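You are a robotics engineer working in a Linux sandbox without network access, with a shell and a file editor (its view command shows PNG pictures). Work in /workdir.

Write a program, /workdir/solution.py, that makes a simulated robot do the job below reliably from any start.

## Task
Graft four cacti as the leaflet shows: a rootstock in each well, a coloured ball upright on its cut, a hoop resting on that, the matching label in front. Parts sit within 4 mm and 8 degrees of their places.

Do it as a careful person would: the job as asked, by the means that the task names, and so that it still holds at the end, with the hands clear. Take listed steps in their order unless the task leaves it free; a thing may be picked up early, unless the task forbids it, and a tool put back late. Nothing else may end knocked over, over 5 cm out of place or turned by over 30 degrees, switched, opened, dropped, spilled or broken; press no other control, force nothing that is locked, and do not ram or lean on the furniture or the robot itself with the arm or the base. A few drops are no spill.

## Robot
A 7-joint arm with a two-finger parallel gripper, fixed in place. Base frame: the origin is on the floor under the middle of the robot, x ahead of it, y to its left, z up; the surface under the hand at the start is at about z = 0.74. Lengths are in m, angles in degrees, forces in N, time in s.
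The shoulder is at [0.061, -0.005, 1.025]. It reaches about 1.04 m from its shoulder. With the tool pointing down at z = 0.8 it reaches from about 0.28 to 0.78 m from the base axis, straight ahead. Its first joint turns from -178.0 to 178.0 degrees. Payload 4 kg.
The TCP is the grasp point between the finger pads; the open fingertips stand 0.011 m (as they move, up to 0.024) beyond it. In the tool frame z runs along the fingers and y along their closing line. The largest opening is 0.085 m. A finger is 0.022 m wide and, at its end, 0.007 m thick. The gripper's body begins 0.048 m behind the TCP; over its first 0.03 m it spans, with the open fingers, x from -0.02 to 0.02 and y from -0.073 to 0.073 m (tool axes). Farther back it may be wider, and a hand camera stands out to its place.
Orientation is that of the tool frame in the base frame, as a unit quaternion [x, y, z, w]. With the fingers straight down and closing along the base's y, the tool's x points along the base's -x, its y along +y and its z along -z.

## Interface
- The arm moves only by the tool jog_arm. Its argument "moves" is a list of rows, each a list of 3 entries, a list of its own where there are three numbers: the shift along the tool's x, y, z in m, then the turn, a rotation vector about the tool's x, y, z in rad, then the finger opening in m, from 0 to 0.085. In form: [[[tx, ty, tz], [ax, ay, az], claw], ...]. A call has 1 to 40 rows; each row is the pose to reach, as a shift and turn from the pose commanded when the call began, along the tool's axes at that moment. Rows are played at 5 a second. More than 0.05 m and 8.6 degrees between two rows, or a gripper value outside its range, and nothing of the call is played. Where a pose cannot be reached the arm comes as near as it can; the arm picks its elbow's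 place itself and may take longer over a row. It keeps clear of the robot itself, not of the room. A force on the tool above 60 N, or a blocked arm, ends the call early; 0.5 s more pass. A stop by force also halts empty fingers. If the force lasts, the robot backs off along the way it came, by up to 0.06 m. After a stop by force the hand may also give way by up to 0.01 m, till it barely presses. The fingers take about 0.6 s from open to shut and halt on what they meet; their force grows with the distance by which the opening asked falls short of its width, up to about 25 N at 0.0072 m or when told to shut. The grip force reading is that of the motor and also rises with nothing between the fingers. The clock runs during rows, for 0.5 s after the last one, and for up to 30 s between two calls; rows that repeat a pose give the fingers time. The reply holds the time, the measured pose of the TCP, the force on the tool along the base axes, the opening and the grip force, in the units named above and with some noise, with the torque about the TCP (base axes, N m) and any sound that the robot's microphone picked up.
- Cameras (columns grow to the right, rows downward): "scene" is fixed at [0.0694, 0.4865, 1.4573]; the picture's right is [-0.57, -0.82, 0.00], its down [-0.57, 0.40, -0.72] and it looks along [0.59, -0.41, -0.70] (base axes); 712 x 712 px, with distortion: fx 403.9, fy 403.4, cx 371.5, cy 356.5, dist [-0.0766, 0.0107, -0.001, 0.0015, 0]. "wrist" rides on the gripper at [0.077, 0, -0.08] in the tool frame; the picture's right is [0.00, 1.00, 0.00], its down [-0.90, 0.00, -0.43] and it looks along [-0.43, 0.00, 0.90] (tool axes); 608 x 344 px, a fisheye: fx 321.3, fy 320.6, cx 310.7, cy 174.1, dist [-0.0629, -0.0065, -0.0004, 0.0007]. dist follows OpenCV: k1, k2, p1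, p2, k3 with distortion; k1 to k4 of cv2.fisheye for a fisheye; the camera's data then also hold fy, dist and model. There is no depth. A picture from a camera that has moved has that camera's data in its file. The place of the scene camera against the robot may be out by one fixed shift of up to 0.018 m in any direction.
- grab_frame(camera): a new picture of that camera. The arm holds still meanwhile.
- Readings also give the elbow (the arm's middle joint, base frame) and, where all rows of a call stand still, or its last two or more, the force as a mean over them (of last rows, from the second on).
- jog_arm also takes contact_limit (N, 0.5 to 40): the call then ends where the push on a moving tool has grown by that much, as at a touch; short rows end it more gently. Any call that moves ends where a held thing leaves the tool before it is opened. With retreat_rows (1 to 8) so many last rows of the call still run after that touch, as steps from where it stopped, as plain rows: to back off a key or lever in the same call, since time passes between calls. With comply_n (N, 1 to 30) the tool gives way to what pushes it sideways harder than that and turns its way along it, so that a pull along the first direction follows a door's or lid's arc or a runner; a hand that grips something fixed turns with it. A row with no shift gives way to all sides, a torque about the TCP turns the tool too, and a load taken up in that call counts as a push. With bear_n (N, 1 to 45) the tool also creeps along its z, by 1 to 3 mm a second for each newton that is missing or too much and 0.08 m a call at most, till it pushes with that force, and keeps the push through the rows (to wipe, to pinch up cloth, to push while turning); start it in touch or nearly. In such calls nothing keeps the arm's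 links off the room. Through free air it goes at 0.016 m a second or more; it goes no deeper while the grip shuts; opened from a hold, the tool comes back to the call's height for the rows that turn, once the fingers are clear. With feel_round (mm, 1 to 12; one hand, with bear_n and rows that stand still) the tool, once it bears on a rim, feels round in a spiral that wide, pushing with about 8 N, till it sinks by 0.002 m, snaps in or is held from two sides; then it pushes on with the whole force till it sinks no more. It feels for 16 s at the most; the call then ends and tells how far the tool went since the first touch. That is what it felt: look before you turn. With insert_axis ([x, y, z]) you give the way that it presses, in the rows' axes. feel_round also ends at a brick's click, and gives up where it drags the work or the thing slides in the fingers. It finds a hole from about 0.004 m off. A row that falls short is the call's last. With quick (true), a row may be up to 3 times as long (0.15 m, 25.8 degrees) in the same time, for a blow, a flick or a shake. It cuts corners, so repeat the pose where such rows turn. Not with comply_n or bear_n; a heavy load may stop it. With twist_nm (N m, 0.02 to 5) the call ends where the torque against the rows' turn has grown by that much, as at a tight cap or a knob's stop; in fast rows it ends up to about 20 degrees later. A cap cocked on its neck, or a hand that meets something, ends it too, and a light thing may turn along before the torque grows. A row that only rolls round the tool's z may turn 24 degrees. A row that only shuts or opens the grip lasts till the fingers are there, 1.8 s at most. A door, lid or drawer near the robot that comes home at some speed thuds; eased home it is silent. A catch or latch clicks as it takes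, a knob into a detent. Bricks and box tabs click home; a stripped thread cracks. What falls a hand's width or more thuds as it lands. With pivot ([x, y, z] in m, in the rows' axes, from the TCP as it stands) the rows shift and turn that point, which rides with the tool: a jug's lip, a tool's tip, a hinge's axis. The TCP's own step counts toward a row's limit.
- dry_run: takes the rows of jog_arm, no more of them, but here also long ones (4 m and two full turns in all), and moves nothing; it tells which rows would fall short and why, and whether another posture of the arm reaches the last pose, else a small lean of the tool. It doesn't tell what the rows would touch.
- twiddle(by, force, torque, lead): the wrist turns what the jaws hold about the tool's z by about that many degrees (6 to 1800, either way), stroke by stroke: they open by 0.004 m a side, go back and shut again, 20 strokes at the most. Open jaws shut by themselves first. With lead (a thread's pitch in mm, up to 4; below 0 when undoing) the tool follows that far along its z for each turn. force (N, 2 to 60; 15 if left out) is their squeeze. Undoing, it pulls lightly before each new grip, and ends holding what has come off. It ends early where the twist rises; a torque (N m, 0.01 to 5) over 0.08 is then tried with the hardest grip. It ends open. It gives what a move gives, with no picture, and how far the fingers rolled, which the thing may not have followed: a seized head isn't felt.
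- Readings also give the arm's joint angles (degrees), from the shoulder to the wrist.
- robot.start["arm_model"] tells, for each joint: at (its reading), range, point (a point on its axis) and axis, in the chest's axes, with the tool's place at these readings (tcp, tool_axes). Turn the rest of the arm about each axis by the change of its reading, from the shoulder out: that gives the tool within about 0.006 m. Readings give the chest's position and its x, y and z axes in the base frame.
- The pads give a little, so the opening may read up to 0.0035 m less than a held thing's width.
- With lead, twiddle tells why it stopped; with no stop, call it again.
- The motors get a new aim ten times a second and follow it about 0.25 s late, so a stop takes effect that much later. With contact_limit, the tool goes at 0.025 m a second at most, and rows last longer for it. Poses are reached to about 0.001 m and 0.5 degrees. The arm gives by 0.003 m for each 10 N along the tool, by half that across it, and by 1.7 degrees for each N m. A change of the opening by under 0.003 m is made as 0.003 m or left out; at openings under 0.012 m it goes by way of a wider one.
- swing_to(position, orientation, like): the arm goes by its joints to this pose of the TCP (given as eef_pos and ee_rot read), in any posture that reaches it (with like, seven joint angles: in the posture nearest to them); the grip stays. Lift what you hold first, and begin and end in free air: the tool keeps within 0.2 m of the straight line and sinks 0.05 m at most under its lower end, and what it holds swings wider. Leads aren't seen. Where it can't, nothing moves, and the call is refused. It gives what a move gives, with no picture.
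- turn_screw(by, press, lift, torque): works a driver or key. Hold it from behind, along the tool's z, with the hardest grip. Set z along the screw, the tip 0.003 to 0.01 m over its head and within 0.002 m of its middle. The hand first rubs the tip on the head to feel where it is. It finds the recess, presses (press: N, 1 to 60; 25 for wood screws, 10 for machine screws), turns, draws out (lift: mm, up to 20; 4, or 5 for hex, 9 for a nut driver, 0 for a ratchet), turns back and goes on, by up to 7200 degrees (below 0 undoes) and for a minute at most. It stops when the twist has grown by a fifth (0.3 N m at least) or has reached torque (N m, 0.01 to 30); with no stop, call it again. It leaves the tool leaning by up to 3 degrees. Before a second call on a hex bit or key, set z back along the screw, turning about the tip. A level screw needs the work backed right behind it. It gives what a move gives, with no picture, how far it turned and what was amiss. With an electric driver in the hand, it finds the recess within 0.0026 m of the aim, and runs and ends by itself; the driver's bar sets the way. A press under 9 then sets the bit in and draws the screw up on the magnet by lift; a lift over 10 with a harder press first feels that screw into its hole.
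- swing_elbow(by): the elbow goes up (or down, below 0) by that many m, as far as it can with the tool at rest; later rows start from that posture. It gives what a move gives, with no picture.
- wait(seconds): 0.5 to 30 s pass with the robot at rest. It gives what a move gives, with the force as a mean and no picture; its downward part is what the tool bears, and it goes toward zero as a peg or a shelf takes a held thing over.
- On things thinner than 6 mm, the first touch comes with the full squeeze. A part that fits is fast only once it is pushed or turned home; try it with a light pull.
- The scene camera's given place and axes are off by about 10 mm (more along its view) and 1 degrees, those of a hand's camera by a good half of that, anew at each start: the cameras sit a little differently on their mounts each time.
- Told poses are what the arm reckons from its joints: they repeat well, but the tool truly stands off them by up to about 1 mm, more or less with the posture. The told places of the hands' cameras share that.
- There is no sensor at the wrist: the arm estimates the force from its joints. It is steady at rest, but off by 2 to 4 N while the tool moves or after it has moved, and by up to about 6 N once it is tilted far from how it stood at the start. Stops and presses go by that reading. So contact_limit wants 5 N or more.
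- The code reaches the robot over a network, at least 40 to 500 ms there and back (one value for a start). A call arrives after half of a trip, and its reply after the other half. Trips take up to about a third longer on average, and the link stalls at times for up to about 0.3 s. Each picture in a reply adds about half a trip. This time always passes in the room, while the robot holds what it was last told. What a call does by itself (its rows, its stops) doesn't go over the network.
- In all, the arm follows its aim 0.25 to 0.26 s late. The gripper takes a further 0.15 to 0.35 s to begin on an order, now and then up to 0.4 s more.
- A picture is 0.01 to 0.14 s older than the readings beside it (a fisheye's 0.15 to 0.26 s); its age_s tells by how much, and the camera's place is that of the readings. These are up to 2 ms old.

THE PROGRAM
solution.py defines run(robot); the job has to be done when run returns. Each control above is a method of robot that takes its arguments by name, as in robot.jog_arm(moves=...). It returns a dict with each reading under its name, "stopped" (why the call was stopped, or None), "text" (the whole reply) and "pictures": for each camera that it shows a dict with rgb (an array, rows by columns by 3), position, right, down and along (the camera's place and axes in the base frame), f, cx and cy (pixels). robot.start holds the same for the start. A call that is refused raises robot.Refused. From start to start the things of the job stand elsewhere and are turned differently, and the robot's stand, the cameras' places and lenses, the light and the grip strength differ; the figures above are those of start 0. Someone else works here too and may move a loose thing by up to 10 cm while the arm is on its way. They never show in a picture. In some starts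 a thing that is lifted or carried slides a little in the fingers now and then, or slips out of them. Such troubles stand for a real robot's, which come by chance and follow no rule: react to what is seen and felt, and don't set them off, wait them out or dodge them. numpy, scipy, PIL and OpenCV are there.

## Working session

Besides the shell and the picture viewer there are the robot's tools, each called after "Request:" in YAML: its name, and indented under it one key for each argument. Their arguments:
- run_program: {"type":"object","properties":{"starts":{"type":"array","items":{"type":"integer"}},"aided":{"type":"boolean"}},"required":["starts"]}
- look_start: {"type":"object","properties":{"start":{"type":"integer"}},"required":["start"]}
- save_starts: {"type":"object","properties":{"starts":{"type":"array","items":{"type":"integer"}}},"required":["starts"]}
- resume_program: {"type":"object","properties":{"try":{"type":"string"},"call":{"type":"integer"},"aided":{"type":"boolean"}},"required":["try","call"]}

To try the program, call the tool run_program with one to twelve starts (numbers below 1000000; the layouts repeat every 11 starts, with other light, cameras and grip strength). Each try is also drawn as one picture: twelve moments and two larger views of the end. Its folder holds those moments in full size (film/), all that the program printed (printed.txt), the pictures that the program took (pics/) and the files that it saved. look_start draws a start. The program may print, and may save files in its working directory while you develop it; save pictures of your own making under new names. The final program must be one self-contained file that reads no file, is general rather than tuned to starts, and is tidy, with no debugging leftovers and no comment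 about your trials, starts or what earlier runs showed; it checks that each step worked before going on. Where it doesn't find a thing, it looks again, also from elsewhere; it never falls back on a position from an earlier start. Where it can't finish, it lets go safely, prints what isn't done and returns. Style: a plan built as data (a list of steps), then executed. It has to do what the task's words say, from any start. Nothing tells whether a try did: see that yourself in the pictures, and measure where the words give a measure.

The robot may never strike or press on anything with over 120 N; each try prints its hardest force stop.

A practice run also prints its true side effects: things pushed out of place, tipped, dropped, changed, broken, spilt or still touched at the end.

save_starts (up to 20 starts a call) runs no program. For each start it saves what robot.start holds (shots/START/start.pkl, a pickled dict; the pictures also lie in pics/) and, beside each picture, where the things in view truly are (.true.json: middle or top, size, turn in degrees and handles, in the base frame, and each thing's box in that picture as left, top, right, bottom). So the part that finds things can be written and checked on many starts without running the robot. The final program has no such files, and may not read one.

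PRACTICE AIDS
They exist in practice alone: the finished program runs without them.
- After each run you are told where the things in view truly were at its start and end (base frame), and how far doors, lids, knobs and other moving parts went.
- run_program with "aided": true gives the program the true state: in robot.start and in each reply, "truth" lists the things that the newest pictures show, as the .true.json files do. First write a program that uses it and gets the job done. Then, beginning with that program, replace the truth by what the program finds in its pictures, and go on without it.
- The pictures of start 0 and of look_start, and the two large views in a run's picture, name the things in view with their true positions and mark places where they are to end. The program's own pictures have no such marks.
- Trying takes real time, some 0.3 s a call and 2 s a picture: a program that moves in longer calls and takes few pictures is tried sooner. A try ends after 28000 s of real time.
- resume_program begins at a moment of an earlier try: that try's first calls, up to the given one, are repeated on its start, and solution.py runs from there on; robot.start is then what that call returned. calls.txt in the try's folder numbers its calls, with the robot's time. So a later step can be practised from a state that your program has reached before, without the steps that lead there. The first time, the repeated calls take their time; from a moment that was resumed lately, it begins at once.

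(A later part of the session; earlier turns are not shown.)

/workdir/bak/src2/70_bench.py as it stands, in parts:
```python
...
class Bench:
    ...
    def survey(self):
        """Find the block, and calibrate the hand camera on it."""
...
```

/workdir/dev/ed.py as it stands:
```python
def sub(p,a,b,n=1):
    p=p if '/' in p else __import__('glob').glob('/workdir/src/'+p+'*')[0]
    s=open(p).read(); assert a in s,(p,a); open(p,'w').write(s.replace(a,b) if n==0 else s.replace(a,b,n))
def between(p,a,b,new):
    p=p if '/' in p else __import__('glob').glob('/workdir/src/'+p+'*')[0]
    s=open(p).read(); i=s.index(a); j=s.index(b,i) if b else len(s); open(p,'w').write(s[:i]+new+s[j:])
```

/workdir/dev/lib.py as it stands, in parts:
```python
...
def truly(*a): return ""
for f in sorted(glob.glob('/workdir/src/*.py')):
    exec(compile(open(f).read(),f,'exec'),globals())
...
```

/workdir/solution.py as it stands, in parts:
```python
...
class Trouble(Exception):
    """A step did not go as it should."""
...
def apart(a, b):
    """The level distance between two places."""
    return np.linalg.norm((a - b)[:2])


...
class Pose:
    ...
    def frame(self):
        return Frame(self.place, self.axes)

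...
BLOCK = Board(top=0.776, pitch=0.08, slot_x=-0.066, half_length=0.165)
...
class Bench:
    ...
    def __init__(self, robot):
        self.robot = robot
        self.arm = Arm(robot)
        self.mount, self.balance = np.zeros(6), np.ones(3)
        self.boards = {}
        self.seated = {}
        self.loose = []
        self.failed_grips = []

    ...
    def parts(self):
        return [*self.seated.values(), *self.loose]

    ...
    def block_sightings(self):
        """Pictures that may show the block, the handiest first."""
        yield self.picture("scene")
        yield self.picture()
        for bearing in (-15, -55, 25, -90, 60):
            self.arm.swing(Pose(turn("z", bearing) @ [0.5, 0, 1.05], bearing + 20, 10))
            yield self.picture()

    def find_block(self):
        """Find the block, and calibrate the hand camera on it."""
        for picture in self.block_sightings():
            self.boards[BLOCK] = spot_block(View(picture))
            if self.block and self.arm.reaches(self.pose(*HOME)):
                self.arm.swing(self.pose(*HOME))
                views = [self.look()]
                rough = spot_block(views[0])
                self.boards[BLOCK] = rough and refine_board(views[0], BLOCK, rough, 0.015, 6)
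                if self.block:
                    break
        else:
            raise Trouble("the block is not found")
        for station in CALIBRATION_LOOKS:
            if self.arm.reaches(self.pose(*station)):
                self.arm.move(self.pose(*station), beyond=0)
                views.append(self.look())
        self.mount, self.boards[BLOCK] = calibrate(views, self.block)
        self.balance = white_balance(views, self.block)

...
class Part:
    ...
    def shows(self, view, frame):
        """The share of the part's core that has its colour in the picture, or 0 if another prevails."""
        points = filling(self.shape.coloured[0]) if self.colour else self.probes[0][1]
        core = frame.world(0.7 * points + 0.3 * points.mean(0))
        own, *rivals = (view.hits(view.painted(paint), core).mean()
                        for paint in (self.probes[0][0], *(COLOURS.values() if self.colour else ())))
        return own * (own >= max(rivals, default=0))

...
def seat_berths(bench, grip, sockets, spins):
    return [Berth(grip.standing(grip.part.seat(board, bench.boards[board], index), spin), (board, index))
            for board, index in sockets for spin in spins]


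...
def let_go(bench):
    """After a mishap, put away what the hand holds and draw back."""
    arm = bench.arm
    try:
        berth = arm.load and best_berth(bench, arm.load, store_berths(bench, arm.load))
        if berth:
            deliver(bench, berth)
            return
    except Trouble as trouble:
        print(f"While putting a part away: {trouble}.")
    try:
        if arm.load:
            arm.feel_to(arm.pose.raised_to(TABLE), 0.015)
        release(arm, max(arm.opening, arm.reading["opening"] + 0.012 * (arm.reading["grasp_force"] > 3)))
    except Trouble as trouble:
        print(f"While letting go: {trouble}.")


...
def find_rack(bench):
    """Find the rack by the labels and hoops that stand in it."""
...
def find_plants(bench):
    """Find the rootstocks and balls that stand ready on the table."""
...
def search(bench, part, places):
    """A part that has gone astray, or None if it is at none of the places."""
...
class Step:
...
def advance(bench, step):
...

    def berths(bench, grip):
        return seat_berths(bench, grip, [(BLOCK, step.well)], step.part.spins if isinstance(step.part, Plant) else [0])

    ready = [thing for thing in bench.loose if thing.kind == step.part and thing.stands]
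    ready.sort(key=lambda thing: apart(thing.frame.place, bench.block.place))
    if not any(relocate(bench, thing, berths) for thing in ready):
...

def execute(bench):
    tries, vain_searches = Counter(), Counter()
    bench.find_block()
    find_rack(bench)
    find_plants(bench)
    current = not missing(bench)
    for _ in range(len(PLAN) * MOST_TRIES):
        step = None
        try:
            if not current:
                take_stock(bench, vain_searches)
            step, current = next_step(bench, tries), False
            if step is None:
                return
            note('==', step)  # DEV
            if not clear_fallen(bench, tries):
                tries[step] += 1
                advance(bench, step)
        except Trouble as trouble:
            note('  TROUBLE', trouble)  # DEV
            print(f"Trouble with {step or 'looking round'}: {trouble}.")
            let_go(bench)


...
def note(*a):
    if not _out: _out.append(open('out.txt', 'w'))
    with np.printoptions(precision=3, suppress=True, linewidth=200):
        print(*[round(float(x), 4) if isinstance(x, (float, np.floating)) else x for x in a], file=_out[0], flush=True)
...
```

```bash
cd /workdir && cat src/40_sight.py; python3 -m pyflakes --version; python3 -m pycodestyle --version; python3 --version
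```

```text
# ---------------------------------------------------------------- seeing the parts

@dataclass(frozen=True)
class Paint:
    """A colour: its hue, how far that may stray, and its usual and its least saturation."""
    hue: float
    spread: float
    usual: float
    palest: float

    @property
    def tint(self):
        return self.usual * np.exp(1j * np.radians(self.hue))


GROUND = Paint(29, 0, 0.35, 0)
GREEN = Paint(99, 44, 0.4, 0.14)
CLAY = Paint(10, 14, 0.55, 0.3)
BLUE = Paint(211, 25, 0.45, 0.25)
COLOURS = {"red": Paint(2, 10, 0.6, 0.42), "yellow": Paint(46, 10, 0.6, 0.45),
           "pink": Paint(-25, 17, 0.42, 0.24), "orange": Paint(20, 8, 0.6, 0.46)}
ALL_TURNS = Rotation.from_quat(np.random.default_rng(1).normal(size=(6000, 4)))


def patches(view, mask, level, size, block):
    """Places on a level where the mask has a patch of about that size, the fullest first."""
    cell = 0.002
    under = block.local(view.place)
    xs, ys = (middle + np.arange(-0.34, 0.34, cell) for middle in under[:2])
    painted, seen = view.level_map(mask, xs, ys, level, block)
    kernel = tuple(int(length / cell) | 1 for length in size)
    filled = blurred(cv2.blur(painted * seen, kernel), 3.0)
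    peaks = (filled > 0.3) & (filled == cv2.dilate(filled, np.ones((21, 21))))
    rows, columns = np.nonzero(peaks)
    places = []
    for best in np.argsort(-filled[peaks]):
        place = block.world([xs[columns[best]], ys[rows[best]], level])
        if all(apart(place, other) > 0.02 for other in places):
            places.append(place)
    return places[:12]


def silhouette(view, frame, solid, count=60):
    """Points of a convex solid along its outline, and the outward directions in the picture."""
    seen = (frame.world(solid) - view.place) @ view.axes
    flat = seen[:, :2] / np.maximum(seen[:, 2:], 1e-3)
    ring = cv2.convexHull(np.float32(flat), returnPoints=False)[:, 0]
    ring = np.append(ring, ring[0])
    way = np.append(0, np.cumsum(np.linalg.norm(np.diff(flat[ring], axis=0), axis=1)))
    points, onward = (np.stack([np.interp((np.arange(count) + ahead) / count * way[-1], way, along)
                                for along in solid[ring].T], -1) for ahead in (0.5, 0.55))
    pixels = view.project(frame.world(points))
    normals = unit(view.project(frame.world(onward)) - pixels)[:, ::-1] * [1, -1]
    return points, normals * np.sign(np.sum(normals * (pixels - pixels.mean(0))))


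def edge_offsets(view, paint, pixels, normals, reach):
    """How far along each normal the paint ends, and whether it was seen to end there."""
    away = paint.tint - GROUND.tint
    strength = np.float32(np.clip(((view.tint - GROUND.tint) / away).real, -0.5, 1))
    offsets = np.arange(-2 * round(reach) - 6, 2 * round(reach) + 7) / 2
    lines = pixels[:, None] + offsets[:, None] * normals[:, None]
    fall = -np.gradient(cv2.GaussianBlur(sample(strength, lines), (13, 1), 1.6), axis=1)
    inside = sample(cv2.dilate(view.painted(paint), np.ones((3, 3))), lines - 2 * normals[:, None])
    score = fall * inside * view.sees(lines) * np.exp(-0.5 * (offsets / (reach + 1)) ** 2)
    rows, best = np.arange(len(pixels)), 3 + score[:, 3:-3].argmax(1)
    fine = peak_offset(*(fall[rows, best + k] for k in (-1, 0, 1)))
    return offsets[best] + fine / 2, score[rows, best] > 0.03


def fit_outline(views, part, start, freedom, others=()):
    """Move a part till its outline, where no others hide it, lies on the edges of its paint.

    `freedom` tells how far it may be off along and about each of its own axes.
    Returns its frame, and how much of its visible outline lies on an edge: as a share and in points.
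    """
    free = np.append(np.diag(freedom)[np.nonzero(freedom)], [np.zeros(6)], 0)
    steps = np.zeros(len(free))  # the last one lets all edges lie a little further in or out
    for search in np.minimum([0.010, 0.007, 0.004, 0.002, 0.002], max(freedom[:3])):
        frame, targets, exposed = start.nudged(steps @ free), [], 0
        for view, solid in product(views, part.shape.coloured):
            points, normals = silhouette(view, frame, solid)
            pixels = view.project(frame.world(points))
            scale = view.focal[0] / np.linalg.norm(frame.place - view.place)
            offsets, found = edge_offsets(view, part.paint, pixels, normals, search * scale)
            beside = frame.world(points) + 0.0005 * normals @ view.axes[:, :2].T
            visible = view.sees(pixels) & ~view.hidden(beside, [Thing(part, frame), *others])
            found, exposed = found & visible, exposed + visible.sum()
            edges = pixels + offsets[:, None] * normals
            targets.append((view, points[found], normals[found], edges[found], 0.5 + 0.0003 * scale))

        def misses(v):
            moved = start.nudged(v @ free)
            return np.concatenate([
                (np.sum((view.project(moved.world(points)) - edges) * normals, 1) + 0.15 * v[-1]) / blur
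                for view, points, normals, edges, blur in targets])

        def damped(v):
            miss, knee = misses(v), search / 0.002
            return np.append(v, knee * np.sign(miss) * np.sqrt(np.log1p((miss / knee) ** 2)))

        steps = least_squares(damped, steps, max_nfev=20, ftol=1e-4).x
    matched = np.sum(abs(misses(steps)) < 1.5)
    return start.nudged(steps @ free), matched / max(exposed, 30), matched


def best_frame(scores, places, turns, play, sway):
    """The frame that scores best within about `play` and `sway` of the given places and turns."""
    dice, count = np.random.default_rng(0), len(ALL_TURNS)
    for kept, spread in ((200, 1.0), (100, 0.7), (50, 0.5), (20, 0.3), (10, 0.2)):
        best = np.resize(np.argsort(scores(places, turns))[-kept:], count)
        shifts, sways = dice.normal(0, spread, (2, count, 3))
        places = places[best] + play * shifts
        turns = turns[best] * Rotation.from_rotvec(sway * sways, degrees=True)
    best = scores(places, turns).argmax()
    return Frame(places[best], turns[best].as_matrix())


def rough_frame(views, probes, around, others):
    """The frame near `around` that puts most of the probes, (paint, points) each, on their paint."""
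    cell, sides = 0.003, np.array([64, 64, 60])
    corner = at_height(around - cell * sides / 2, TABLE + 0.001)
    grid = corner + cell * np.moveaxis(np.indices(sides), 0, -1)
    volumes = [np.zeros(sides) for _ in probes]
    for view in views:
        trust = 0.25 + 0.75 * view.hits(view.clear_of(others), grid)
        for volume, (paint, _) in zip(volumes, probes):
            volume += trust * view.hits(view.painted(paint), grid) / len(views)
    volumes = [volume ** 3 for volume in volumes]

    def scores(places, turns):
        return sum(ndimage.map_coordinates(
            volume, ((places - corner)[..., None] + turns.as_matrix() @ points.T).swapaxes(0, 1) / cell,
            order=1, mode="grid-constant").mean(1) for volume, (_, points) in zip(volumes, probes))

    thickest = np.argsort(ndimage.gaussian_filter(volumes[0], 1.5), axis=None)[-200:]
    anchors = np.resize(grid.reshape(-1, 3)[thickest], (len(ALL_TURNS), 3))
    return best_frame(scores, anchors - ALL_TURNS.apply(probes[0][1].mean(0)), ALL_TURNS, 0.005, 12)


def align_legs(views, hoops, legs, span, bands=((-1,), (1,))):
    """Of several frames of a hoop, the one in which a span of the legs lies on the sharpest edges.

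    Edges are sought in each of the bands, which are given in radii across a leg.
    """
    points = np.array([[x, 0, -z] for x in legs for z in np.linspace(*span, 50)])
    lines = np.array([hoop.world(points) for hoop in hoops])
    scores = np.where(lines[..., 2].min(1) > TABLE, 0.0, -np.inf)
    for view in views:
        light = blurred(np.log(view.rgb + 20), 0.7)
        aside = LEG_RADIUS * unit(np.cross(lines - view.place, lines[:, 1:2] - lines[:, :1]))
        middle = view.project(lines)
        radius = view.project(lines + aside) - middle
        clear = (view.sees(middle) & ~view.hidden(lines[:, ::5], ()).repeat(5, 1)
                 & ~view.hits(cv2.dilate(view.painted(BLUE), np.ones((5, 5))), lines))

        def edge(across):
            before, after = (sample(light, middle + across * radius + side * unit(radius))
                             for side in (-0.7, 0.7))
            return np.linalg.norm(cv2.blur(after - before, (5, 1)), axis=-1) * clear

        for band in bands:
            strength = np.sqrt(np.mean([edge(across) for across in band], 0))
            scores += np.log(strength.reshape(len(hoops), len(legs), -1).mean(-1) + 0.01).sum(1)
    return hoops[scores.argmax()]


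def align_ball(views, middle, crests, spines):
    """The frame at a ball's middle that puts its ribs on light stripes and its spines on pale dots."""
    stripes, dots = [], []
    for view in views:
        mm = 0.001 * view.focal[0] / np.linalg.norm(view.place - middle)
        light = np.log(view.rgb.mean(-1) + 10)
        stripes.append(np.clip(blurred(light, 0.6 * mm) - blurred(light, 2 * mm), -0.1, 0.1))
        pale = blurred((view.rgb.min(-1) + 10) / (view.rgb.max(-1) + 10), max(0.55 * mm, 0.7))
        xx, yy, xy = (cv2.Sobel(pale, -1, *order) for order in ((2, 0), (0, 2), (1, 1)))
        dots.append(cv2.dilate(-xx - yy - np.hypot(xx - yy, 2 * xy), np.ones((3, 3))).clip(0) - 0.045)

    def total(images, points, places, turns):
        offsets = points @ turns.as_matrix().swapaxes(1, 2)
        return sum(np.sum(sample(image, view.project(places[:, None] + offsets))
                          * np.clip(2.5 * unit(offsets) @ unit(view.place - middle) - 0.75, 0, 1), 1)
                   for view, image in zip(views, images))

    grooves = crests @ turn("z", 22.5) * [0.84, 0.84, 1]
    ribs = best_frame(lambda *frames: total(stripes, crests, *frames) - total(stripes, grooves, *frames),
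                      np.tile(middle, (len(ALL_TURNS), 1)), ALL_TURNS, 0.0002, 12)
    return best_frame(partial(total, dots, spines), np.tile(ribs.place, (2, 1)),
                      Rotation.from_matrix([ribs.axes, ribs.axes @ turn("x", 180)]), 0.0005, 2.5)
Python 3.13.15
python3.13: No module named pyflakes
python3.13: No module named pycodestyle
```

```bash
cd /workdir && cat > dev/final.py <<'EOF'
import glob,re,ast,collections
s=''.join(open(f).read() for f in sorted(glob.glob('/workdir/src/*.py')))
s=''.join(l for l in s.splitlines(True) if not l.rstrip().endswith('# DEV'))
s=re.sub(r'\n+(# -----)',r'\n\n\n\1',s); s=re.sub(r'\n{4,}','\n\n\n',s).rstrip()+'\n'
open('/workdir/solution.py','w').write(s)
t=ast.parse(s); words=collections.Counter(re.findall(r'\w+',s))
for n in ast.walk(t):
    names=[n.name] if isinstance(n,(ast.FunctionDef,ast.ClassDef)) else [a.asname or a.name for a in n.names] if isinstance(n,(ast.Import,ast.ImportFrom)) else [n.id] if isinstance(n,ast.Name) and isinstance(n.ctx,ast.Store) else [n.attr] if isinstance(n,ast.Attribute) and isinstance(n.ctx,ast.Store) else []
    for x in names:
        if words[x]<2 and x!='run': print('unused',x)
    if isinstance(n,ast.FunctionDef):
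        st={m.id for m in ast.walk(n) if isinstance(m,ast.Name) and isinstance(m.ctx,ast.Store)}; ld={m.id for m in ast.walk(n) if isinstance(m,ast.Name) and isinstance(m.ctx,ast.Load)}
        if st-ld-{'_'}: print('unused local',n.name,st-ld)
L=s.splitlines(); print(len(L),'lines; longest',max(map(len,L)),'; over 110:',[i+1 for i,l in enumerate(L) if len(l)>110])
print([l for l in L if re.search(r'note\(|truly|truth|open\(|DEV|trial|start \d',l)])
EOF
python3 dev/final.py; awk 'length>110 {print NR": "$0}' solution.py
```

```text
1903 lines; longest 119 ; over 110: [1210, 1865]
[]
1210:         return frame if self.shows(view, frame) > 0.45 and apart(frame.place, thing.frame.place) < 0.008 else None
1865:         return seat_berths(bench, grip, [(BLOCK, step.well)], step.part.spins if isinstance(step.part, Plant) else [0])
```

```bash
cd /workdir && python3 - <<'EOF'
exec(open('/workdir/dev/ed.py').read())
sub('70','''        return frame if self.shows(view, frame) > 0.45 and apart(frame.place, thing.frame.place) < 0.008 else None
''','''        unmoved = apart(frame.place, thing.frame.place) < 0.008
        return frame if unmoved and self.shows(view, frame) > 0.45 else None
''')
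sub('90','''    def berths(bench, grip):
        return seat_berths(bench, grip, [(BLOCK, step.well)], step.part.spins if isinstance(step.part, Plant) else [0])

''','''    def berths(bench, grip):
        spins = step.part.spins if isinstance(step.part, Plant) else [0]
        return seat_berths(bench, grip, [(BLOCK, step.well)], spins)

''')
sub('60','''        for picture in self.block_sightings():
''','''        self.mount, self.balance = np.zeros(6), np.ones(3)
        for picture in self.block_sightings():
''')
between('90','def execute','    current = not missing','''def survey(bench):
    """Find the block, the rack and the parts."""
    for _ in range(3):
        try:
            bench.loose = []
            bench.find_block()
            find_rack(bench)
            find_plants(bench)
            return
        except Trouble as trouble:
            note('  TROUBLE', trouble)  # DEV
            print(f"Trouble with looking round: {trouble}.")
    raise Trouble("the block and the rack are not found")


def execute(bench):
    """Work through the plan, taking stock after each move to see what it has achieved."""
    tries, vain_searches = Counter(), Counter()
''')
sub('90','''    try:
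        execute(bench)
    except (Trouble, robot.Refused) as trouble:''','''    try:
        survey(bench)
        execute(bench)
    except (Trouble, robot.Refused) as trouble:''')
sub('90','''        except Trouble as trouble:
            note('  TROUBLE', trouble)  # DEV
            print(f"Trouble with {step''','''        except (Trouble, ValueError, cv2.error) as trouble:
            note('  TROUBLE', trouble, '' if isinstance(trouble, Trouble) else _tb.format_exc())  # DEV
            print(f"Trouble with {step''')
EOF
python3 dev/final.py; tail -75 solution.py
```

```text
1919 lines; longest 108 ; over 110: []
[]
    """Bring the topmost fallen part a move nearer to standing; tells whether anything was moved.

    A part that can't be moved is forgotten now and then, so that it gets a fresh look.
    """
    fallen = [thing for thing in bench.loose if not thing.stands and tries[thing.kind] < 3 * MOST_TRIES]
    for thing in sorted(fallen, key=lambda thing: -thing.frame.place[2]):
        tries[thing.kind] += 1
        if relocate(bench, thing, *remedies(bench, thing)) or make_room(bench, thing):
            return True
        if tries[thing.kind] % 3 == 0:
            bench.forget(thing)
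    return False


def advance(bench, step):
    """Seat the step's part, or take off the hoop that is in its way."""
    if step.cover in bench.seated:
        if relocate(bench, bench.seated[step.cover], store_berths):
            return
        raise Trouble("the hoop above it can't be taken off")

    def berths(bench, grip):
        spins = step.part.spins if isinstance(step.part, Plant) else [0]
        return seat_berths(bench, grip, [(BLOCK, step.well)], spins)

    ready = [thing for thing in bench.loose if thing.kind == step.part and thing.stands]
    ready.sort(key=lambda thing: apart(thing.frame.place, bench.block.place))
    if not any(relocate(bench, thing, berths) for thing in ready):
        raise Trouble("it can't be reached" if ready else "it is not found standing")


def survey(bench):
    """Find the block, the rack and the parts."""
    for _ in range(3):
        try:
            bench.loose = []
            bench.find_block()
            find_rack(bench)
            find_plants(bench)
            return
        except Trouble as trouble:
            print(f"Trouble with looking round: {trouble}.")
    raise Trouble("the block and the rack are not found")


def execute(bench):
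    """Work through the plan, taking stock after each move to see what it has achieved."""
    tries, vain_searches = Counter(), Counter()
    current = not missing(bench)
    for _ in range(len(PLAN) * MOST_TRIES):
        step = None
        try:
            if not current:
                take_stock(bench, vain_searches)
            step, current = next_step(bench, tries), False
            if step is None:
                return
            if not clear_fallen(bench, tries):
                tries[step] += 1
                advance(bench, step)
        except (Trouble, ValueError, cv2.error) as trouble:
            print(f"Trouble with {step or 'looking round'}: {trouble}.")
            let_go(bench)


def run(robot):
    bench = Bench(robot)
    try:
        survey(bench)
        execute(bench)
    except (Trouble, robot.Refused) as trouble:
        print(f"Can't go on: {trouble}.")
        let_go(bench)
    undone = [str(step) for step in PLAN if step not in bench.seated]
    print(f"Not done: {', '.join(undone)}." if undone else "All four cacti are grafted.")
```

Request:
run_program:
  starts: [200,201,202,203,204,205,206,207,208,209,210]

```text
start 200: the program ran to its end; ended at 890 s after 400 calls; force stops 0; side effects: none; picture: runs/030_start200/film.png
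truly, at the start (base frame, m): potted rootstock middle [0.632, -0.327, 0.785], turned 116.0 degrees; red cactus ball middle [0.574, -0.196, 0.753], turned 39.0 degrees; grafting hoop middle [0.198, -0.622, 0.812], turned -54.0 degrees; red plant label middle [0.107, -0.577, 0.782], turned -144.0 degrees; potted rootstock middle [0.705, -0.297, 0.785], turned -130.0 degrees; yellow cactus ball middle [0.392, -0.263, 0.753], turned -132.0 degrees; grafting hoop middle [0.158, -0.652, 0.812], turned -54.0 degrees; yellow plant label middle [0.025, -0.636, 0.782], turned -144.0 degrees; potted rootstock middle [0.718, -0.447, 0.785], turned -142.0 degrees; pink cactus ball middle [0.664, -0.202, 0.753], turned -143.0 degrees; grafting hoop middle [0.117, -0.681, 0.812], turned -54.0 degrees; pink plant label middle [0.147, -0.548, 0.782], turned -144.0 degrees; potted rootstock middle [0.773, -0.361, 0.785], turned 113.0 degrees; orange cactus ball middle [0.523, -0.262, 0.753], turned -146.0 degrees; grafting hoop middle [0.076, -0.71, 0.812], turned -54.0 degrees; orange plant label middle [0.066, -0.606, 0.782], turned -144.0 degrees
truly, at the end (base frame, m): potted rootstock middle [0.311, -0.535, 0.795], turned 77.0 degrees; red cactus ball middle [0.505, -0.396, 0.853], turned 15.0 degrees; grafting hoop middle [0.505, -0.395, 0.818], turned -54.0 degrees; red plant label middle [0.467, -0.342, 0.788], turned -144.0 degrees; potted rootstock middle [0.441, -0.442, 0.795], turned -154.0 degrees; yellow cactus ball middle [0.44, -0.443, 0.853], turned -141.0 degrees; grafting hoop middle [0.44, -0.442, 0.818], turned -54.0 degrees; yellow plant label middle [0.402, -0.389, 0.788], turned -145.0 degrees; potted rootstock middle [0.375, -0.489, 0.795], turned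 -121.0 degrees; pink cactus ball middle [0.375, -0.489, 0.853], turned 178.0 degrees; grafting hoop middle [0.376, -0.489, 0.818], turned -54.0 degrees; pink plant label middle [0.337, -0.435, 0.788], turned -144.0 degrees; potted rootstock middle [0.506, -0.395, 0.795], turned -76.0 degrees; orange cactus ball middle [0.311, -0.535, 0.853], turned 175.0 degrees; grafting hoop middle [0.31, -0.535, 0.818], turned -54.0 degrees; orange plant label middle [0.271, -0.481, 0.788], turned -144.0 degrees
All four cacti are grafted.

start 201: the program ran to its end; ended at 948 s after 441 calls; force stops 0; side effects: none; picture: runs/030_start201/film.png
truly, at the start (base frame, m): potted rootstock middle [0.659, 0.135, 0.785], turned 145.0 degrees; red cactus ball middle [0.509, 0.131, 0.753], turned -168.0 degrees; grafting hoop middle [0.539, -0.38, 0.812], turned -10.0 degrees; red plant label middle [0.442, -0.411, 0.782], turned -100.0 degrees; potted rootstock middle [0.656, 0.247, 0.785], turned -100.0 degrees; yellow cactus ball middle [0.585, 0.113, 0.753], turned -108.0 degrees; grafting hoop middle [0.53, -0.429, 0.812], turned -10.0 degrees; yellow plant label middle [0.424, -0.51, 0.782], turned -100.0 degrees; potted rootstock middle [0.788, 0.091, 0.785], turned -134.0 degrees; pink cactus ball middle [0.594, 0.328, 0.753], turned 55.0 degrees; grafting hoop middle [0.521, -0.479, 0.812], turned -10.0 degrees; pink plant label middle [0.451, -0.362, 0.782], turned -100.0 degrees; potted rootstock middle [0.85, 0.169, 0.785], turned -97.0 degrees; orange cactus ball middle [0.443, 0.119, 0.753], turned -70.0 degrees; grafting hoop middle [0.512, -0.528, 0.812], turned -10.0 degrees; orange plant label middle [0.433, -0.461, 0.782], turned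 -100.0 degrees
truly, at the end (base frame, m): potted rootstock middle [0.56, -0.239, 0.795], turned 104.0 degrees; red cactus ball middle [0.601, -0.004, 0.853], turned -179.0 degrees; grafting hoop middle [0.602, -0.004, 0.818], turned -10.0 degrees; red plant label middle [0.536, 0.008, 0.788], turned -100.0 degrees; potted rootstock middle [0.588, -0.081, 0.795], turned -126.0 degrees; yellow cactus ball middle [0.587, -0.082, 0.853], turned -164.0 degrees; grafting hoop middle [0.588, -0.083, 0.818], turned -10.0 degrees; yellow plant label middle [0.522, -0.07, 0.788], turned -100.0 degrees; potted rootstock middle [0.573, -0.16, 0.795], turned -130.0 degrees; pink cactus ball middle [0.573, -0.161, 0.853], turned 15.0 degrees; grafting hoop middle [0.573, -0.161, 0.818], turned -10.0 degrees; pink plant label middle [0.508, -0.149, 0.788], turned -100.0 degrees; potted rootstock middle [0.602, -0.002, 0.795], turned -168.0 degrees; orange cactus ball middle [0.559, -0.24, 0.853], turned -129.0 degrees; grafting hoop middle [0.559, -0.24, 0.818], turned -10.0 degrees; orange plant label middle [0.494, -0.228, 0.788], turned -100.0 degrees
Trouble with the orange ball at well 4: it is no longer there.
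All four cacti are grafted.

start 202: the program ran to its end; ended at 1050 s after 416 calls; force stops 0; side effects: none; picture: runs/030_start202/film.png
truly, at the start (base frame, m): potted rootstock middle [0.602, 0.267, 0.785], turned -17.0 degrees; red cactus ball middle [0.488, 0.351, 0.753], turned -81.0 degrees; grafting hoop middle [0.645, -0.247, 0.812], turned 7.0 degrees; red plant label middle [0.562, -0.306, 0.782], turned -83.0 degrees; potted rootstock middle [0.559, 0.405, 0.785], turned -79.0 degrees; yellow cactus ball middle [0.497, 0.241, 0.753], turned -69.0 degrees; grafting hoop middle [0.652, -0.296, 0.812], turned 7.0 degrees; yellow plant label middle [0.575, -0.405, 0.782], turned -83.0 degrees; potted rootstock middle [0.706, 0.209, 0.785], turned -94.0 degrees; pink cactus ball middle [0.424, 0.46, 0.753], turned -10.0 degrees; grafting hoop middle [0.658, -0.346, 0.812], turned 7.0 degrees; pink plant label middle [0.556, -0.256, 0.782], turned -83.0 degrees; potted rootstock middle [0.684, 0.314, 0.785], turned -99.0 degrees; orange cactus ball middle [0.406, 0.204, 0.753], turned -101.0 degrees; grafting hoop middle [0.664, -0.396, 0.812], turned 7.0 degrees; orange plant label middle [0.569, -0.356, 0.782], turned -83.0 degrees
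truly, at the end (base frame, m): potted rootstock middle [0.612, -0.027, 0.795], turned -39.0 degrees; red cactus ball middle [0.592, 0.132, 0.853], turned -104.0 degrees; grafting hoop middle [0.592, 0.131, 0.818], turned 7.0 degrees; red plant label middle [0.526, 0.123, 0.788], turned -83.0 degrees; potted rootstock middle [0.592, 0.132, 0.795], turned -102.0 degrees; yellow cactus ball middle [0.602, 0.052, 0.853], turned -92.0 degrees; grafting hoop middle [0.602, 0.052, 0.818], turned 7.0 degrees; yellow plant label middle [0.536, 0.044, 0.788], turned -82.0 degrees; potted rootstock middle [0.622, -0.106, 0.795], turned -132.0 degrees; pink cactus ball middle [0.612, -0.028, 0.853], turned -62.0 degrees; grafting hoop middle [0.612, -0.028, 0.818], turned 7.0 degrees; pink plant label middle [0.546, -0.036, 0.788], turned -82.0 degrees; potted rootstock middle [0.602, 0.052, 0.795], turned -121.0 degrees; orange cactus ball middle [0.622, -0.107, 0.853], turned -138.0 degrees; grafting hoop middle [0.622, -0.107, 0.818], turned 7.0 degrees; orange plant label middle [0.556, -0.115, 0.788], turned -83.0 degrees
Trouble with the yellow label at well 2: it slipped out of the fingers.
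All four cacti are grafted.

start 203: the program ran to its end; ended at 794 s after 379 calls; force stops 0; side effects: none; picture: runs/030_start203/film.png
truly, at the start (base frame, m): potted rootstock middle [0.613, 0.084, 0.785], turned -21.0 degrees; red cactus ball middle [0.419, 0.072, 0.753], turned -95.0 degrees; grafting hoop middle [0.577, -0.434, 0.812], turned 0.0 degrees; red plant label middle [0.487, -0.482, 0.782], turned -90.0 degrees; potted rootstock middle [0.591, 0.221, 0.785], turned -91.0 degrees; yellow cactus ball middle [0.386, -0.022, 0.753], turned 22.0 degrees; grafting hoop middle [0.577, -0.484, 0.812], turned 0.0 degrees; yellow plant label middle [0.487, -0.582, 0.782], turned -90.0 degrees; potted rootstock middle [0.69, 0.069, 0.785], turned -99.0 degrees; pink cactus ball middle [0.597, 0.297, 0.753], turned -86.0 degrees; grafting hoop middle [0.577, -0.534, 0.812], turned 0.0 degrees; pink plant label middle [0.487, -0.432, 0.782], turned -90.0 degrees; potted rootstock middle [0.712, 0.215, 0.785], turned -110.0 degrees; orange cactus ball middle [0.53, 0.158, 0.753], turned -102.0 degrees; grafting hoop middle [0.577, -0.584, 0.812], turned 0.0 degrees; orange plant label middle [0.487, -0.532, 0.782], turned -90.0 degrees
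truly, at the end (base frame, m): potted rootstock middle [0.572, -0.29, 0.795], turned -66.0 degrees; red cactus ball middle [0.572, -0.052, 0.853], turned -109.0 degrees; grafting hoop middle [0.572, -0.052, 0.818], turned 0.0 degrees; red plant label middle [0.506, -0.051, 0.788], turned -90.0 degrees; potted rootstock middle [0.572, -0.131, 0.795], turned -121.0 degrees; yellow cactus ball middle [0.572, -0.132, 0.853], turned 7.0 degrees; grafting hoop middle [0.572, -0.132, 0.818], turned 0.0 degrees; yellow plant label middle [0.506, -0.132, 0.788], turned -90.0 degrees; potted rootstock middle [0.572, -0.211, 0.795], turned -129.0 degrees; pink cactus ball middle [0.571, -0.212, 0.853], turned -132.0 degrees; grafting hoop middle [0.572, -0.212, 0.818], turned 0.0 degrees; pink plant label middle [0.506, -0.212, 0.788], turned -90.0 degrees; potted rootstock middle [0.573, -0.051, 0.795], turned -140.0 degrees; orange cactus ball middle [0.572, -0.292, 0.853], turned -147.0 degrees; grafting hoop middle [0.572, -0.292, 0.818], turned 0.0 degrees; orange plant label middle [0.506, -0.292, 0.788], turned -90.0 degrees
All four cacti are grafted.

start 204: the program ran to its end; ended at 1024 s after 420 calls; force stops 0; side effects: none; picture: runs/030_start204/film.png
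truly, at the start (base frame, m): potted rootstock middle [0.583, 0.108, 0.785], turned -93.0 degrees; red cactus ball middle [0.541, 0.221, 0.753], turned -78.0 degrees; grafting hoop middle [0.621, -0.405, 0.812], turned 4.0 degrees; red plant label middle [0.535, -0.459, 0.782], turned -86.0 degrees; potted rootstock middle [0.604, 0.194, 0.785], turned -166.0 degrees; yellow cactus ball middle [0.428, -0.015, 0.753], turned -88.0 degrees; grafting hoop middle [0.625, -0.455, 0.812], turned 4.0 degrees; yellow plant label middle [0.541, -0.559, 0.782], turned -86.0 degrees; potted rootstock middle [0.685, 0.055, 0.785], turned -70.0 degrees; pink cactus ball middle [0.439, 0.196, 0.753], turned -110.0 degrees; grafting hoop middle [0.628, -0.505, 0.812], turned 4.0 degrees; pink plant label middle [0.531, -0.409, 0.782], turned -86.0 degrees; potted rootstock middle [0.725, 0.249, 0.785], turned -61.0 degrees; orange cactus ball middle [0.455, 0.14, 0.753], turned -117.0 degrees; grafting hoop middle [0.631, -0.555, 0.812], turned 4.0 degrees; orange plant label middle [0.538, -0.509, 0.782], turned -86.0 degrees
truly, at the end (base frame, m): potted rootstock middle [0.602, -0.183, 0.795], turned -119.0 degrees; red cactus ball middle [0.592, -0.024, 0.853], turned -105.0 degrees; grafting hoop middle [0.591, -0.024, 0.818], turned 3.0 degrees; red plant label middle [0.526, -0.028, 0.788], turned -86.0 degrees; potted rootstock middle [0.597, -0.103, 0.795], turned 167.0 degrees; yellow cactus ball middle [0.596, -0.105, 0.853], turned -99.0 degrees; grafting hoop middle [0.597, -0.105, 0.818], turned 4.0 degrees; yellow plant label middle [0.531, -0.108, 0.788], turned -87.0 degrees; potted rootstock middle [0.608, -0.263, 0.795], turned -97.0 degrees; pink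 cactus ball middle [0.602, -0.184, 0.853], turned -161.0 degrees; grafting hoop middle [0.602, -0.184, 0.818], turned 3.0 degrees; pink plant label middle [0.536, -0.188, 0.788], turned -86.0 degrees; potted rootstock middle [0.591, -0.023, 0.795], turned -88.0 degrees; orange cactus ball middle [0.607, -0.264, 0.853], turned -159.0 degrees; grafting hoop middle [0.608, -0.264, 0.818], turned 3.0 degrees; orange plant label middle [0.541, -0.267, 0.788], turned -87.0 degrees
Trouble with the pink ball at well 3: it is no longer there.
All four cacti are grafted.

start 205: the program ran to its end; ended at 934 s after 395 calls; force stops 0; side effects: none; picture: runs/030_start205/film.png
truly, at the start (base frame, m): potted rootstock middle [0.624, 0.231, 0.785], turned -112.0 degrees; red cactus ball middle [0.514, 0.337, 0.753], turned -78.0 degrees; grafting hoop middle [0.654, -0.265, 0.812], turned 4.0 degrees; red plant label middle [0.568, -0.32, 0.782], turned -86.0 degrees; potted rootstock middle [0.627, 0.379, 0.785], turned -38.0 degrees; yellow cactus ball middle [0.429, 0.139, 0.753], turned -104.0 degrees; grafting hoop middle [0.658, -0.315, 0.812], turned 4.0 degrees; yellow plant label middle [0.575, -0.42, 0.782], turned -86.0 degrees; potted rootstock middle [0.752, 0.274, 0.785], turned -69.0 degrees; pink cactus ball middle [0.467, 0.445, 0.753], turned -123.0 degrees; grafting hoop middle [0.661, -0.365, 0.812], turned 4.0 degrees; pink plant label middle [0.564, -0.27, 0.782], turned -86.0 degrees; potted rootstock middle [0.754, 0.378, 0.785], turned -106.0 degrees; orange cactus ball middle [0.423, 0.24, 0.753], turned -123.0 degrees; grafting hoop middle [0.665, -0.415, 0.812], turned 4.0 degrees; orange plant label middle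 [0.571, -0.37, 0.782], turned -86.0 degrees
truly, at the end (base frame, m): potted rootstock middle [0.639, -0.124, 0.795], turned -139.0 degrees; red cactus ball middle [0.621, 0.115, 0.853], turned -104.0 degrees; grafting hoop middle [0.621, 0.114, 0.818], turned 4.0 degrees; red plant label middle [0.555, 0.11, 0.788], turned -86.0 degrees; potted rootstock middle [0.626, 0.036, 0.795], turned -64.0 degrees; yellow cactus ball middle [0.627, 0.035, 0.853], turned -115.0 degrees; grafting hoop middle [0.627, 0.035, 0.818], turned 4.0 degrees; yellow plant label middle [0.56, 0.03, 0.788], turned -86.0 degrees; potted rootstock middle [0.633, -0.044, 0.795], turned -50.0 degrees; pink cactus ball middle [0.633, -0.045, 0.853], turned -178.0 degrees; grafting hoop middle [0.632, -0.044, 0.818], turned 4.0 degrees; pink plant label middle [0.567, -0.049, 0.788], turned -86.0 degrees; potted rootstock middle [0.621, 0.115, 0.795], turned -146.0 degrees; orange cactus ball middle [0.639, -0.124, 0.853], turned -163.0 degrees; grafting hoop middle [0.639, -0.125, 0.818], turned 4.0 degrees; orange plant label middle [0.572, -0.129, 0.788], turned -86.0 degrees
All four cacti are grafted.

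start 206: the program ran to its end; ended at 867 s after 412 calls; force stops 0; side effects: none; picture: runs/030_start206/film.png
truly, at the start (base frame, m): potted rootstock middle [0.621, 0.067, 0.785], turned -117.0 degrees; red cactus ball middle [0.484, 0.23, 0.753], turned -127.0 degrees; grafting hoop middle [0.533, -0.427, 0.812], turned -9.0 degrees; red plant label middle [0.437, -0.46, 0.782], turned -99.0 degrees; potted rootstock middle [0.651, 0.166, 0.785], turned -90.0 degrees; yellow cactus ball middle [0.444, 0.078, 0.753], turned 107.0 degrees; grafting hoop middle [0.525, -0.476, 0.812], turned -9.0 degrees; yellow plant label middle [0.421, -0.559, 0.782], turned -99.0 degrees; potted rootstock middle [0.703, -0.006, 0.785], turned -95.0 degrees; pink cactus ball middle [0.579, 0.256, 0.753], turned -122.0 degrees; grafting hoop middle [0.517, -0.525, 0.812], turned -9.0 degrees; pink plant label middle [0.445, -0.411, 0.782], turned -99.0 degrees; potted rootstock middle [0.741, 0.176, 0.785], turned 143.0 degrees; orange cactus ball middle [0.543, 0.1, 0.753], turned -96.0 degrees; grafting hoop middle [0.509, -0.575, 0.812], turned -9.0 degrees; orange plant label middle [0.429, -0.509, 0.782], turned -99.0 degrees
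truly, at the end (base frame, m): potted rootstock middle [0.564, -0.207, 0.795], turned -135.0 degrees; red cactus ball middle [0.589, -0.049, 0.853], turned -167.0 degrees; grafting hoop middle [0.589, -0.048, 0.818], turned -9.0 degrees; red plant label middle [0.523, -0.039, 0.788], turned -99.0 degrees; potted rootstock middle [0.575, -0.127, 0.795], turned -129.0 degrees; yellow cactus ball middle [0.575, -0.128, 0.853], turned 83.0 degrees; grafting hoop middle [0.576, -0.128, 0.818], turned -9.0 degrees; yellow plant label middle [0.51, -0.117, 0.788], turned -99.0 degrees; potted rootstock middle [0.552, -0.285, 0.795], turned -89.0 degrees; pink cactus ball middle [0.563, -0.207, 0.853], turned -176.0 degrees; grafting hoop middle [0.563, -0.207, 0.818], turned -9.0 degrees; pink plant label middle [0.499, -0.196, 0.788], turned -99.0 degrees; potted rootstock middle [0.589, -0.048, 0.795], turned 134.0 degrees; orange cactus ball middle [0.551, -0.285, 0.853], turned -135.0 degrees; grafting hoop middle [0.551, -0.286, 0.818], turned -9.0 degrees; orange plant label middle [0.486, -0.276, 0.788], turned -99.0 degrees
Trouble with the rootstock at well 3: it is no longer there.
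All four cacti are grafted.

start 207: the program ran to its end; ended at 845 s after 388 calls; force stops 0; side effects: none; picture: runs/030_start207/film.png
truly, at the start (base frame, m): potted rootstock middle [0.765, 0.01, 0.785], turned -131.0 degrees; red cactus ball middle [0.626, 0.108, 0.753], turned -100.0 degrees; grafting hoop middle [0.542, -0.381, 0.812], turned -10.0 degrees; red plant label middle [0.445, -0.412, 0.782], turned -100.0 degrees; potted rootstock middle [0.646, 0.195, 0.785], turned -80.0 degrees; yellow cactus ball middle [0.549, 0.118, 0.753], turned 4.0 degrees; grafting hoop middle [0.533, -0.43, 0.812], turned -10.0 degrees; yellow plant label middle [0.427, -0.51, 0.782], turned -100.0 degrees; potted rootstock middle [0.725, 0.107, 0.785], turned 52.0 degrees; pink cactus ball middle [0.695, 0.331, 0.753], turned -103.0 degrees; grafting hoop middle [0.524, -0.479, 0.812], turned -10.0 degrees; pink plant label middle [0.454, -0.363, 0.782], turned -100.0 degrees; potted rootstock middle [0.854, 0.117, 0.785], turned 62.0 degrees; orange cactus ball middle [0.448, 0.108, 0.753], turned -133.0 degrees; grafting hoop middle [0.515, -0.528, 0.812], turned -10.0 degrees; orange plant label middle [0.436, -0.461, 0.782], turned -100.0 degrees
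truly, at the end (base frame, m): potted rootstock middle [0.563, -0.24, 0.795], turned -156.0 degrees; red cactus ball middle [0.606, -0.005, 0.853], turned -125.0 degrees; grafting hoop middle [0.606, -0.004, 0.818], turned -10.0 degrees; red plant label middle [0.54, 0.008, 0.788], turned -100.0 degrees; potted rootstock middle [0.592, -0.081, 0.795], turned -105.0 degrees; yellow cactus ball middle [0.592, -0.083, 0.853], turned -6.0 degrees; grafting hoop middle [0.591, -0.083, 0.818], turned -10.0 degrees; yellow plant label middle [0.527, -0.071, 0.788], turned -100.0 degrees; potted rootstock middle [0.577, -0.161, 0.795], turned 27.0 degrees; pink cactus ball middle [0.578, -0.161, 0.853], turned -158.0 degrees; grafting hoop middle [0.577, -0.161, 0.818], turned -10.0 degrees; pink plant label middle [0.512, -0.15, 0.788], turned -100.0 degrees; potted rootstock middle [0.606, -0.004, 0.795], turned 22.0 degrees; orange cactus ball middle [0.563, -0.24, 0.853], turned -173.0 degrees; grafting hoop middle [0.563, -0.24, 0.818], turned -10.0 degrees; orange plant label middle [0.498, -0.229, 0.788], turned -100.0 degrees
All four cacti are grafted.

start 208: the program ran to its end; ended at 994 s after 407 calls; force stops 0; side effects: none; picture: runs/030_start208/film.png
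truly, at the start (base frame, m): potted rootstock middle [0.615, 0.065, 0.785], turned -97.0 degrees; red cactus ball middle [0.426, 0.084, 0.753], turned -90.0 degrees; grafting hoop middle [0.567, -0.428, 0.812], turned -4.0 degrees; red plant label middle [0.473, -0.469, 0.782], turned -94.0 degrees; potted rootstock middle [0.624, 0.209, 0.785], turned -123.0 degrees; yellow cactus ball middle [0.484, 0.059, 0.753], turned -127.0 degrees; grafting hoop middle [0.563, -0.478, 0.812], turned -4.0 degrees; yellow plant label middle [0.466, -0.569, 0.782], turned -94.0 degrees; potted rootstock middle [0.719, 0.008, 0.785], turned 79.0 degrees; pink cactus ball middle [0.638, 0.3, 0.753], turned 145.0 degrees; grafting hoop middle [0.559, -0.527, 0.812], turned -4.0 degrees; pink plant label middle [0.477, -0.419, 0.782], turned -94.0 degrees; potted rootstock middle [0.704, 0.138, 0.785], turned -86.0 degrees; orange cactus ball middle [0.623, 0.128, 0.753], turned -125.0 degrees; grafting hoop middle [0.555, -0.577, 0.812], turned -4.0 degrees; orange plant label middle [0.47, -0.519, 0.782], turned -94.0 degrees
truly, at the end (base frame, m): potted rootstock middle [0.579, -0.205, 0.795], turned -132.0 degrees; red cactus ball middle [0.591, -0.047, 0.853], turned -109.0 degrees; grafting hoop middle [0.59, -0.047, 0.818], turned -4.0 degrees; red plant label middle [0.524, -0.042, 0.788], turned -95.0 degrees; potted rootstock middle [0.584, -0.126, 0.795], turned -159.0 degrees; yellow cactus ball middle [0.584, -0.126, 0.853], turned -146.0 degrees; grafting hoop middle [0.585, -0.126, 0.818], turned -4.0 degrees; yellow plant label middle [0.517, -0.121, 0.788], turned -94.0 degrees; potted rootstock middle [0.573, -0.285, 0.795], turned 45.0 degrees; pink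 cactus ball middle [0.579, -0.206, 0.853], turned 96.0 degrees; grafting hoop middle [0.578, -0.207, 0.818], turned -4.0 degrees; pink plant label middle [0.512, -0.201, 0.788], turned -95.0 degrees; potted rootstock middle [0.591, -0.046, 0.795], turned -135.0 degrees; orange cactus ball middle [0.571, -0.285, 0.853], turned -159.0 degrees; grafting hoop middle [0.573, -0.286, 0.818], turned -5.0 degrees; orange plant label middle [0.507, -0.281, 0.788], turned -95.0 degrees
Trouble with the rootstock at well 2: it is no longer there.
All four cacti are grafted.

start 209: the program ran to its end; ended at 845 s after 389 calls; force stops 0; side effects: none; picture: runs/030_start209/film.png
truly, at the start (base frame, m): potted rootstock middle [0.776, -0.052, 0.785], turned -69.0 degrees; red cactus ball middle [0.553, 0.107, 0.753], turned -122.0 degrees; grafting hoop middle [0.553, -0.415, 0.812], turned -13.0 degrees; red plant label middle [0.455, -0.442, 0.782], turned -103.0 degrees; potted rootstock middle [0.714, 0.206, 0.785], turned -80.0 degrees; yellow cactus ball middle [0.619, 0.06, 0.753], turned -114.0 degrees; grafting hoop middle [0.542, -0.464, 0.812], turned -13.0 degrees; yellow plant label middle [0.432, -0.539, 0.782], turned -103.0 degrees; potted rootstock middle [0.782, 0.088, 0.785], turned -95.0 degrees; pink cactus ball middle [0.577, 0.167, 0.753], turned -79.0 degrees; grafting hoop middle [0.53, -0.513, 0.812], turned -13.0 degrees; pink plant label middle [0.466, -0.393, 0.782], turned -103.0 degrees; potted rootstock middle [0.842, 0.152, 0.785], turned -110.0 degrees; orange cactus ball middle [0.538, 0.05, 0.753], turned -127.0 degrees; grafting hoop middle [0.519, -0.561, 0.812], turned -13.0 degrees; orange plant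 label middle [0.443, -0.49, 0.782], turned -103.0 degrees
truly, at the end (base frame, m): potted rootstock middle [0.581, -0.276, 0.795], turned -112.0 degrees; red cactus ball middle [0.635, -0.042, 0.853], turned -135.0 degrees; grafting hoop middle [0.635, -0.042, 0.818], turned -13.0 degrees; red plant label middle [0.57, -0.027, 0.788], turned -103.0 degrees; potted rootstock middle [0.618, -0.119, 0.795], turned -108.0 degrees; yellow cactus ball middle [0.617, -0.12, 0.853], turned 69.0 degrees; grafting hoop middle [0.617, -0.12, 0.818], turned -13.0 degrees; yellow plant label middle [0.552, -0.105, 0.788], turned -103.0 degrees; potted rootstock middle [0.599, -0.197, 0.795], turned -93.0 degrees; pink cactus ball middle [0.599, -0.198, 0.853], turned -122.0 degrees; grafting hoop middle [0.599, -0.197, 0.818], turned -13.0 degrees; pink plant label middle [0.534, -0.183, 0.788], turned -103.0 degrees; potted rootstock middle [0.635, -0.042, 0.795], turned -169.0 degrees; orange cactus ball middle [0.58, -0.276, 0.853], turned -170.0 degrees; grafting hoop middle [0.58, -0.276, 0.818], turned -13.0 degrees; orange plant label middle [0.515, -0.261, 0.788], turned -103.0 degrees
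All four cacti are grafted.

start 210: the program ran to its end; ended at 967 s after 417 calls; force stops 0; side effects: none; picture: runs/030_start210/film.png
truly, at the start (base frame, m): potted rootstock middle [0.683, -0.02, 0.785], turned 15.0 degrees; red cactus ball middle [0.474, 0.1, 0.753], turned -82.0 degrees; grafting hoop middle [0.577, -0.455, 0.812], turned -1.0 degrees; red plant label middle [0.486, -0.501, 0.782], turned -91.0 degrees; potted rootstock middle [0.582, 0.05, 0.785], turned -82.0 degrees; yellow cactus ball middle [0.414, -0.012, 0.753], turned -102.0 degrees; grafting hoop middle [0.576, -0.504, 0.812], turned -1.0 degrees; potted rootstock middle [0.772, 0.04, 0.785], turned -104.0 degrees; pink cactus ball middle [0.56, 0.2, 0.753], turned 105.0 degrees; grafting hoop middle [0.575, -0.554, 0.812], turned -1.0 degrees; pink plant label middle [0.487, -0.451, 0.782], turned -91.0 degrees; potted rootstock middle [0.69, 0.11, 0.785], turned -77.0 degrees; orange cactus ball middle [0.587, 0.127, 0.753], turned -53.0 degrees; grafting hoop middle [0.574, -0.604, 0.812], turned -1.0 degrees
truly, at the end (base frame, m): potted rootstock middle [0.575, -0.312, 0.795], turned 15.0 degrees; red cactus ball middle [0.581, -0.073, 0.853], turned -98.0 degrees; grafting hoop middle [0.58, -0.072, 0.818], turned -1.0 degrees; red plant label middle [0.515, -0.071, 0.788], turned -91.0 degrees; potted rootstock middle [0.578, -0.232, 0.795], turned -113.0 degrees; yellow cactus ball middle [0.579, -0.152, 0.853], turned -118.0 degrees; grafting hoop middle [0.578, -0.153, 0.818], turned -1.0 degrees; yellow plant label middle [0.512, -0.151, 0.788], turned -91.0 degrees; potted rootstock middle [0.578, -0.154, 0.795], turned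 -119.0 degrees; pink cactus ball middle [0.577, -0.232, 0.853], turned 59.0 degrees; grafting hoop middle [0.577, -0.233, 0.818], turned -1.0 degrees; pink plant label middle [0.511, -0.231, 0.788], turned -91.0 degrees; potted rootstock middle [0.581, -0.072, 0.795], turned -89.0 degrees; orange cactus ball middle [0.575, -0.312, 0.853], turned -97.0 degrees; grafting hoop middle [0.575, -0.313, 0.818], turned -1.0 degrees; orange plant label middle [0.509, -0.311, 0.788], turned -91.0 degrees
Trouble with the rootstock at well 1: it is no longer there.
All four cacti are grafted.
```

```bash
cd /workdir && cp solution.py bak/final_030.py && rm -rf bak/src6 && cp -r src bak/src6 && ls runs/030_start202 runs/030_start202/film | head -40; cat runs/030_start202/printed.txt | head
```

```text
runs/030_start202:
calls.txt
film
film.png
pics
printed.txt
solution.py

runs/030_start202/film:
00_0s.png
01_44s.png
02_80s.png
03_120s.png
04_171s.png
05_240s.png
06_336s.png
07_471s.png
08_648s.png
09_764s.png
10_901s.png
11_1050s.png
Trouble with the yellow label at well 2: it slipped out of the fingers.
All four cacti are grafted.
```

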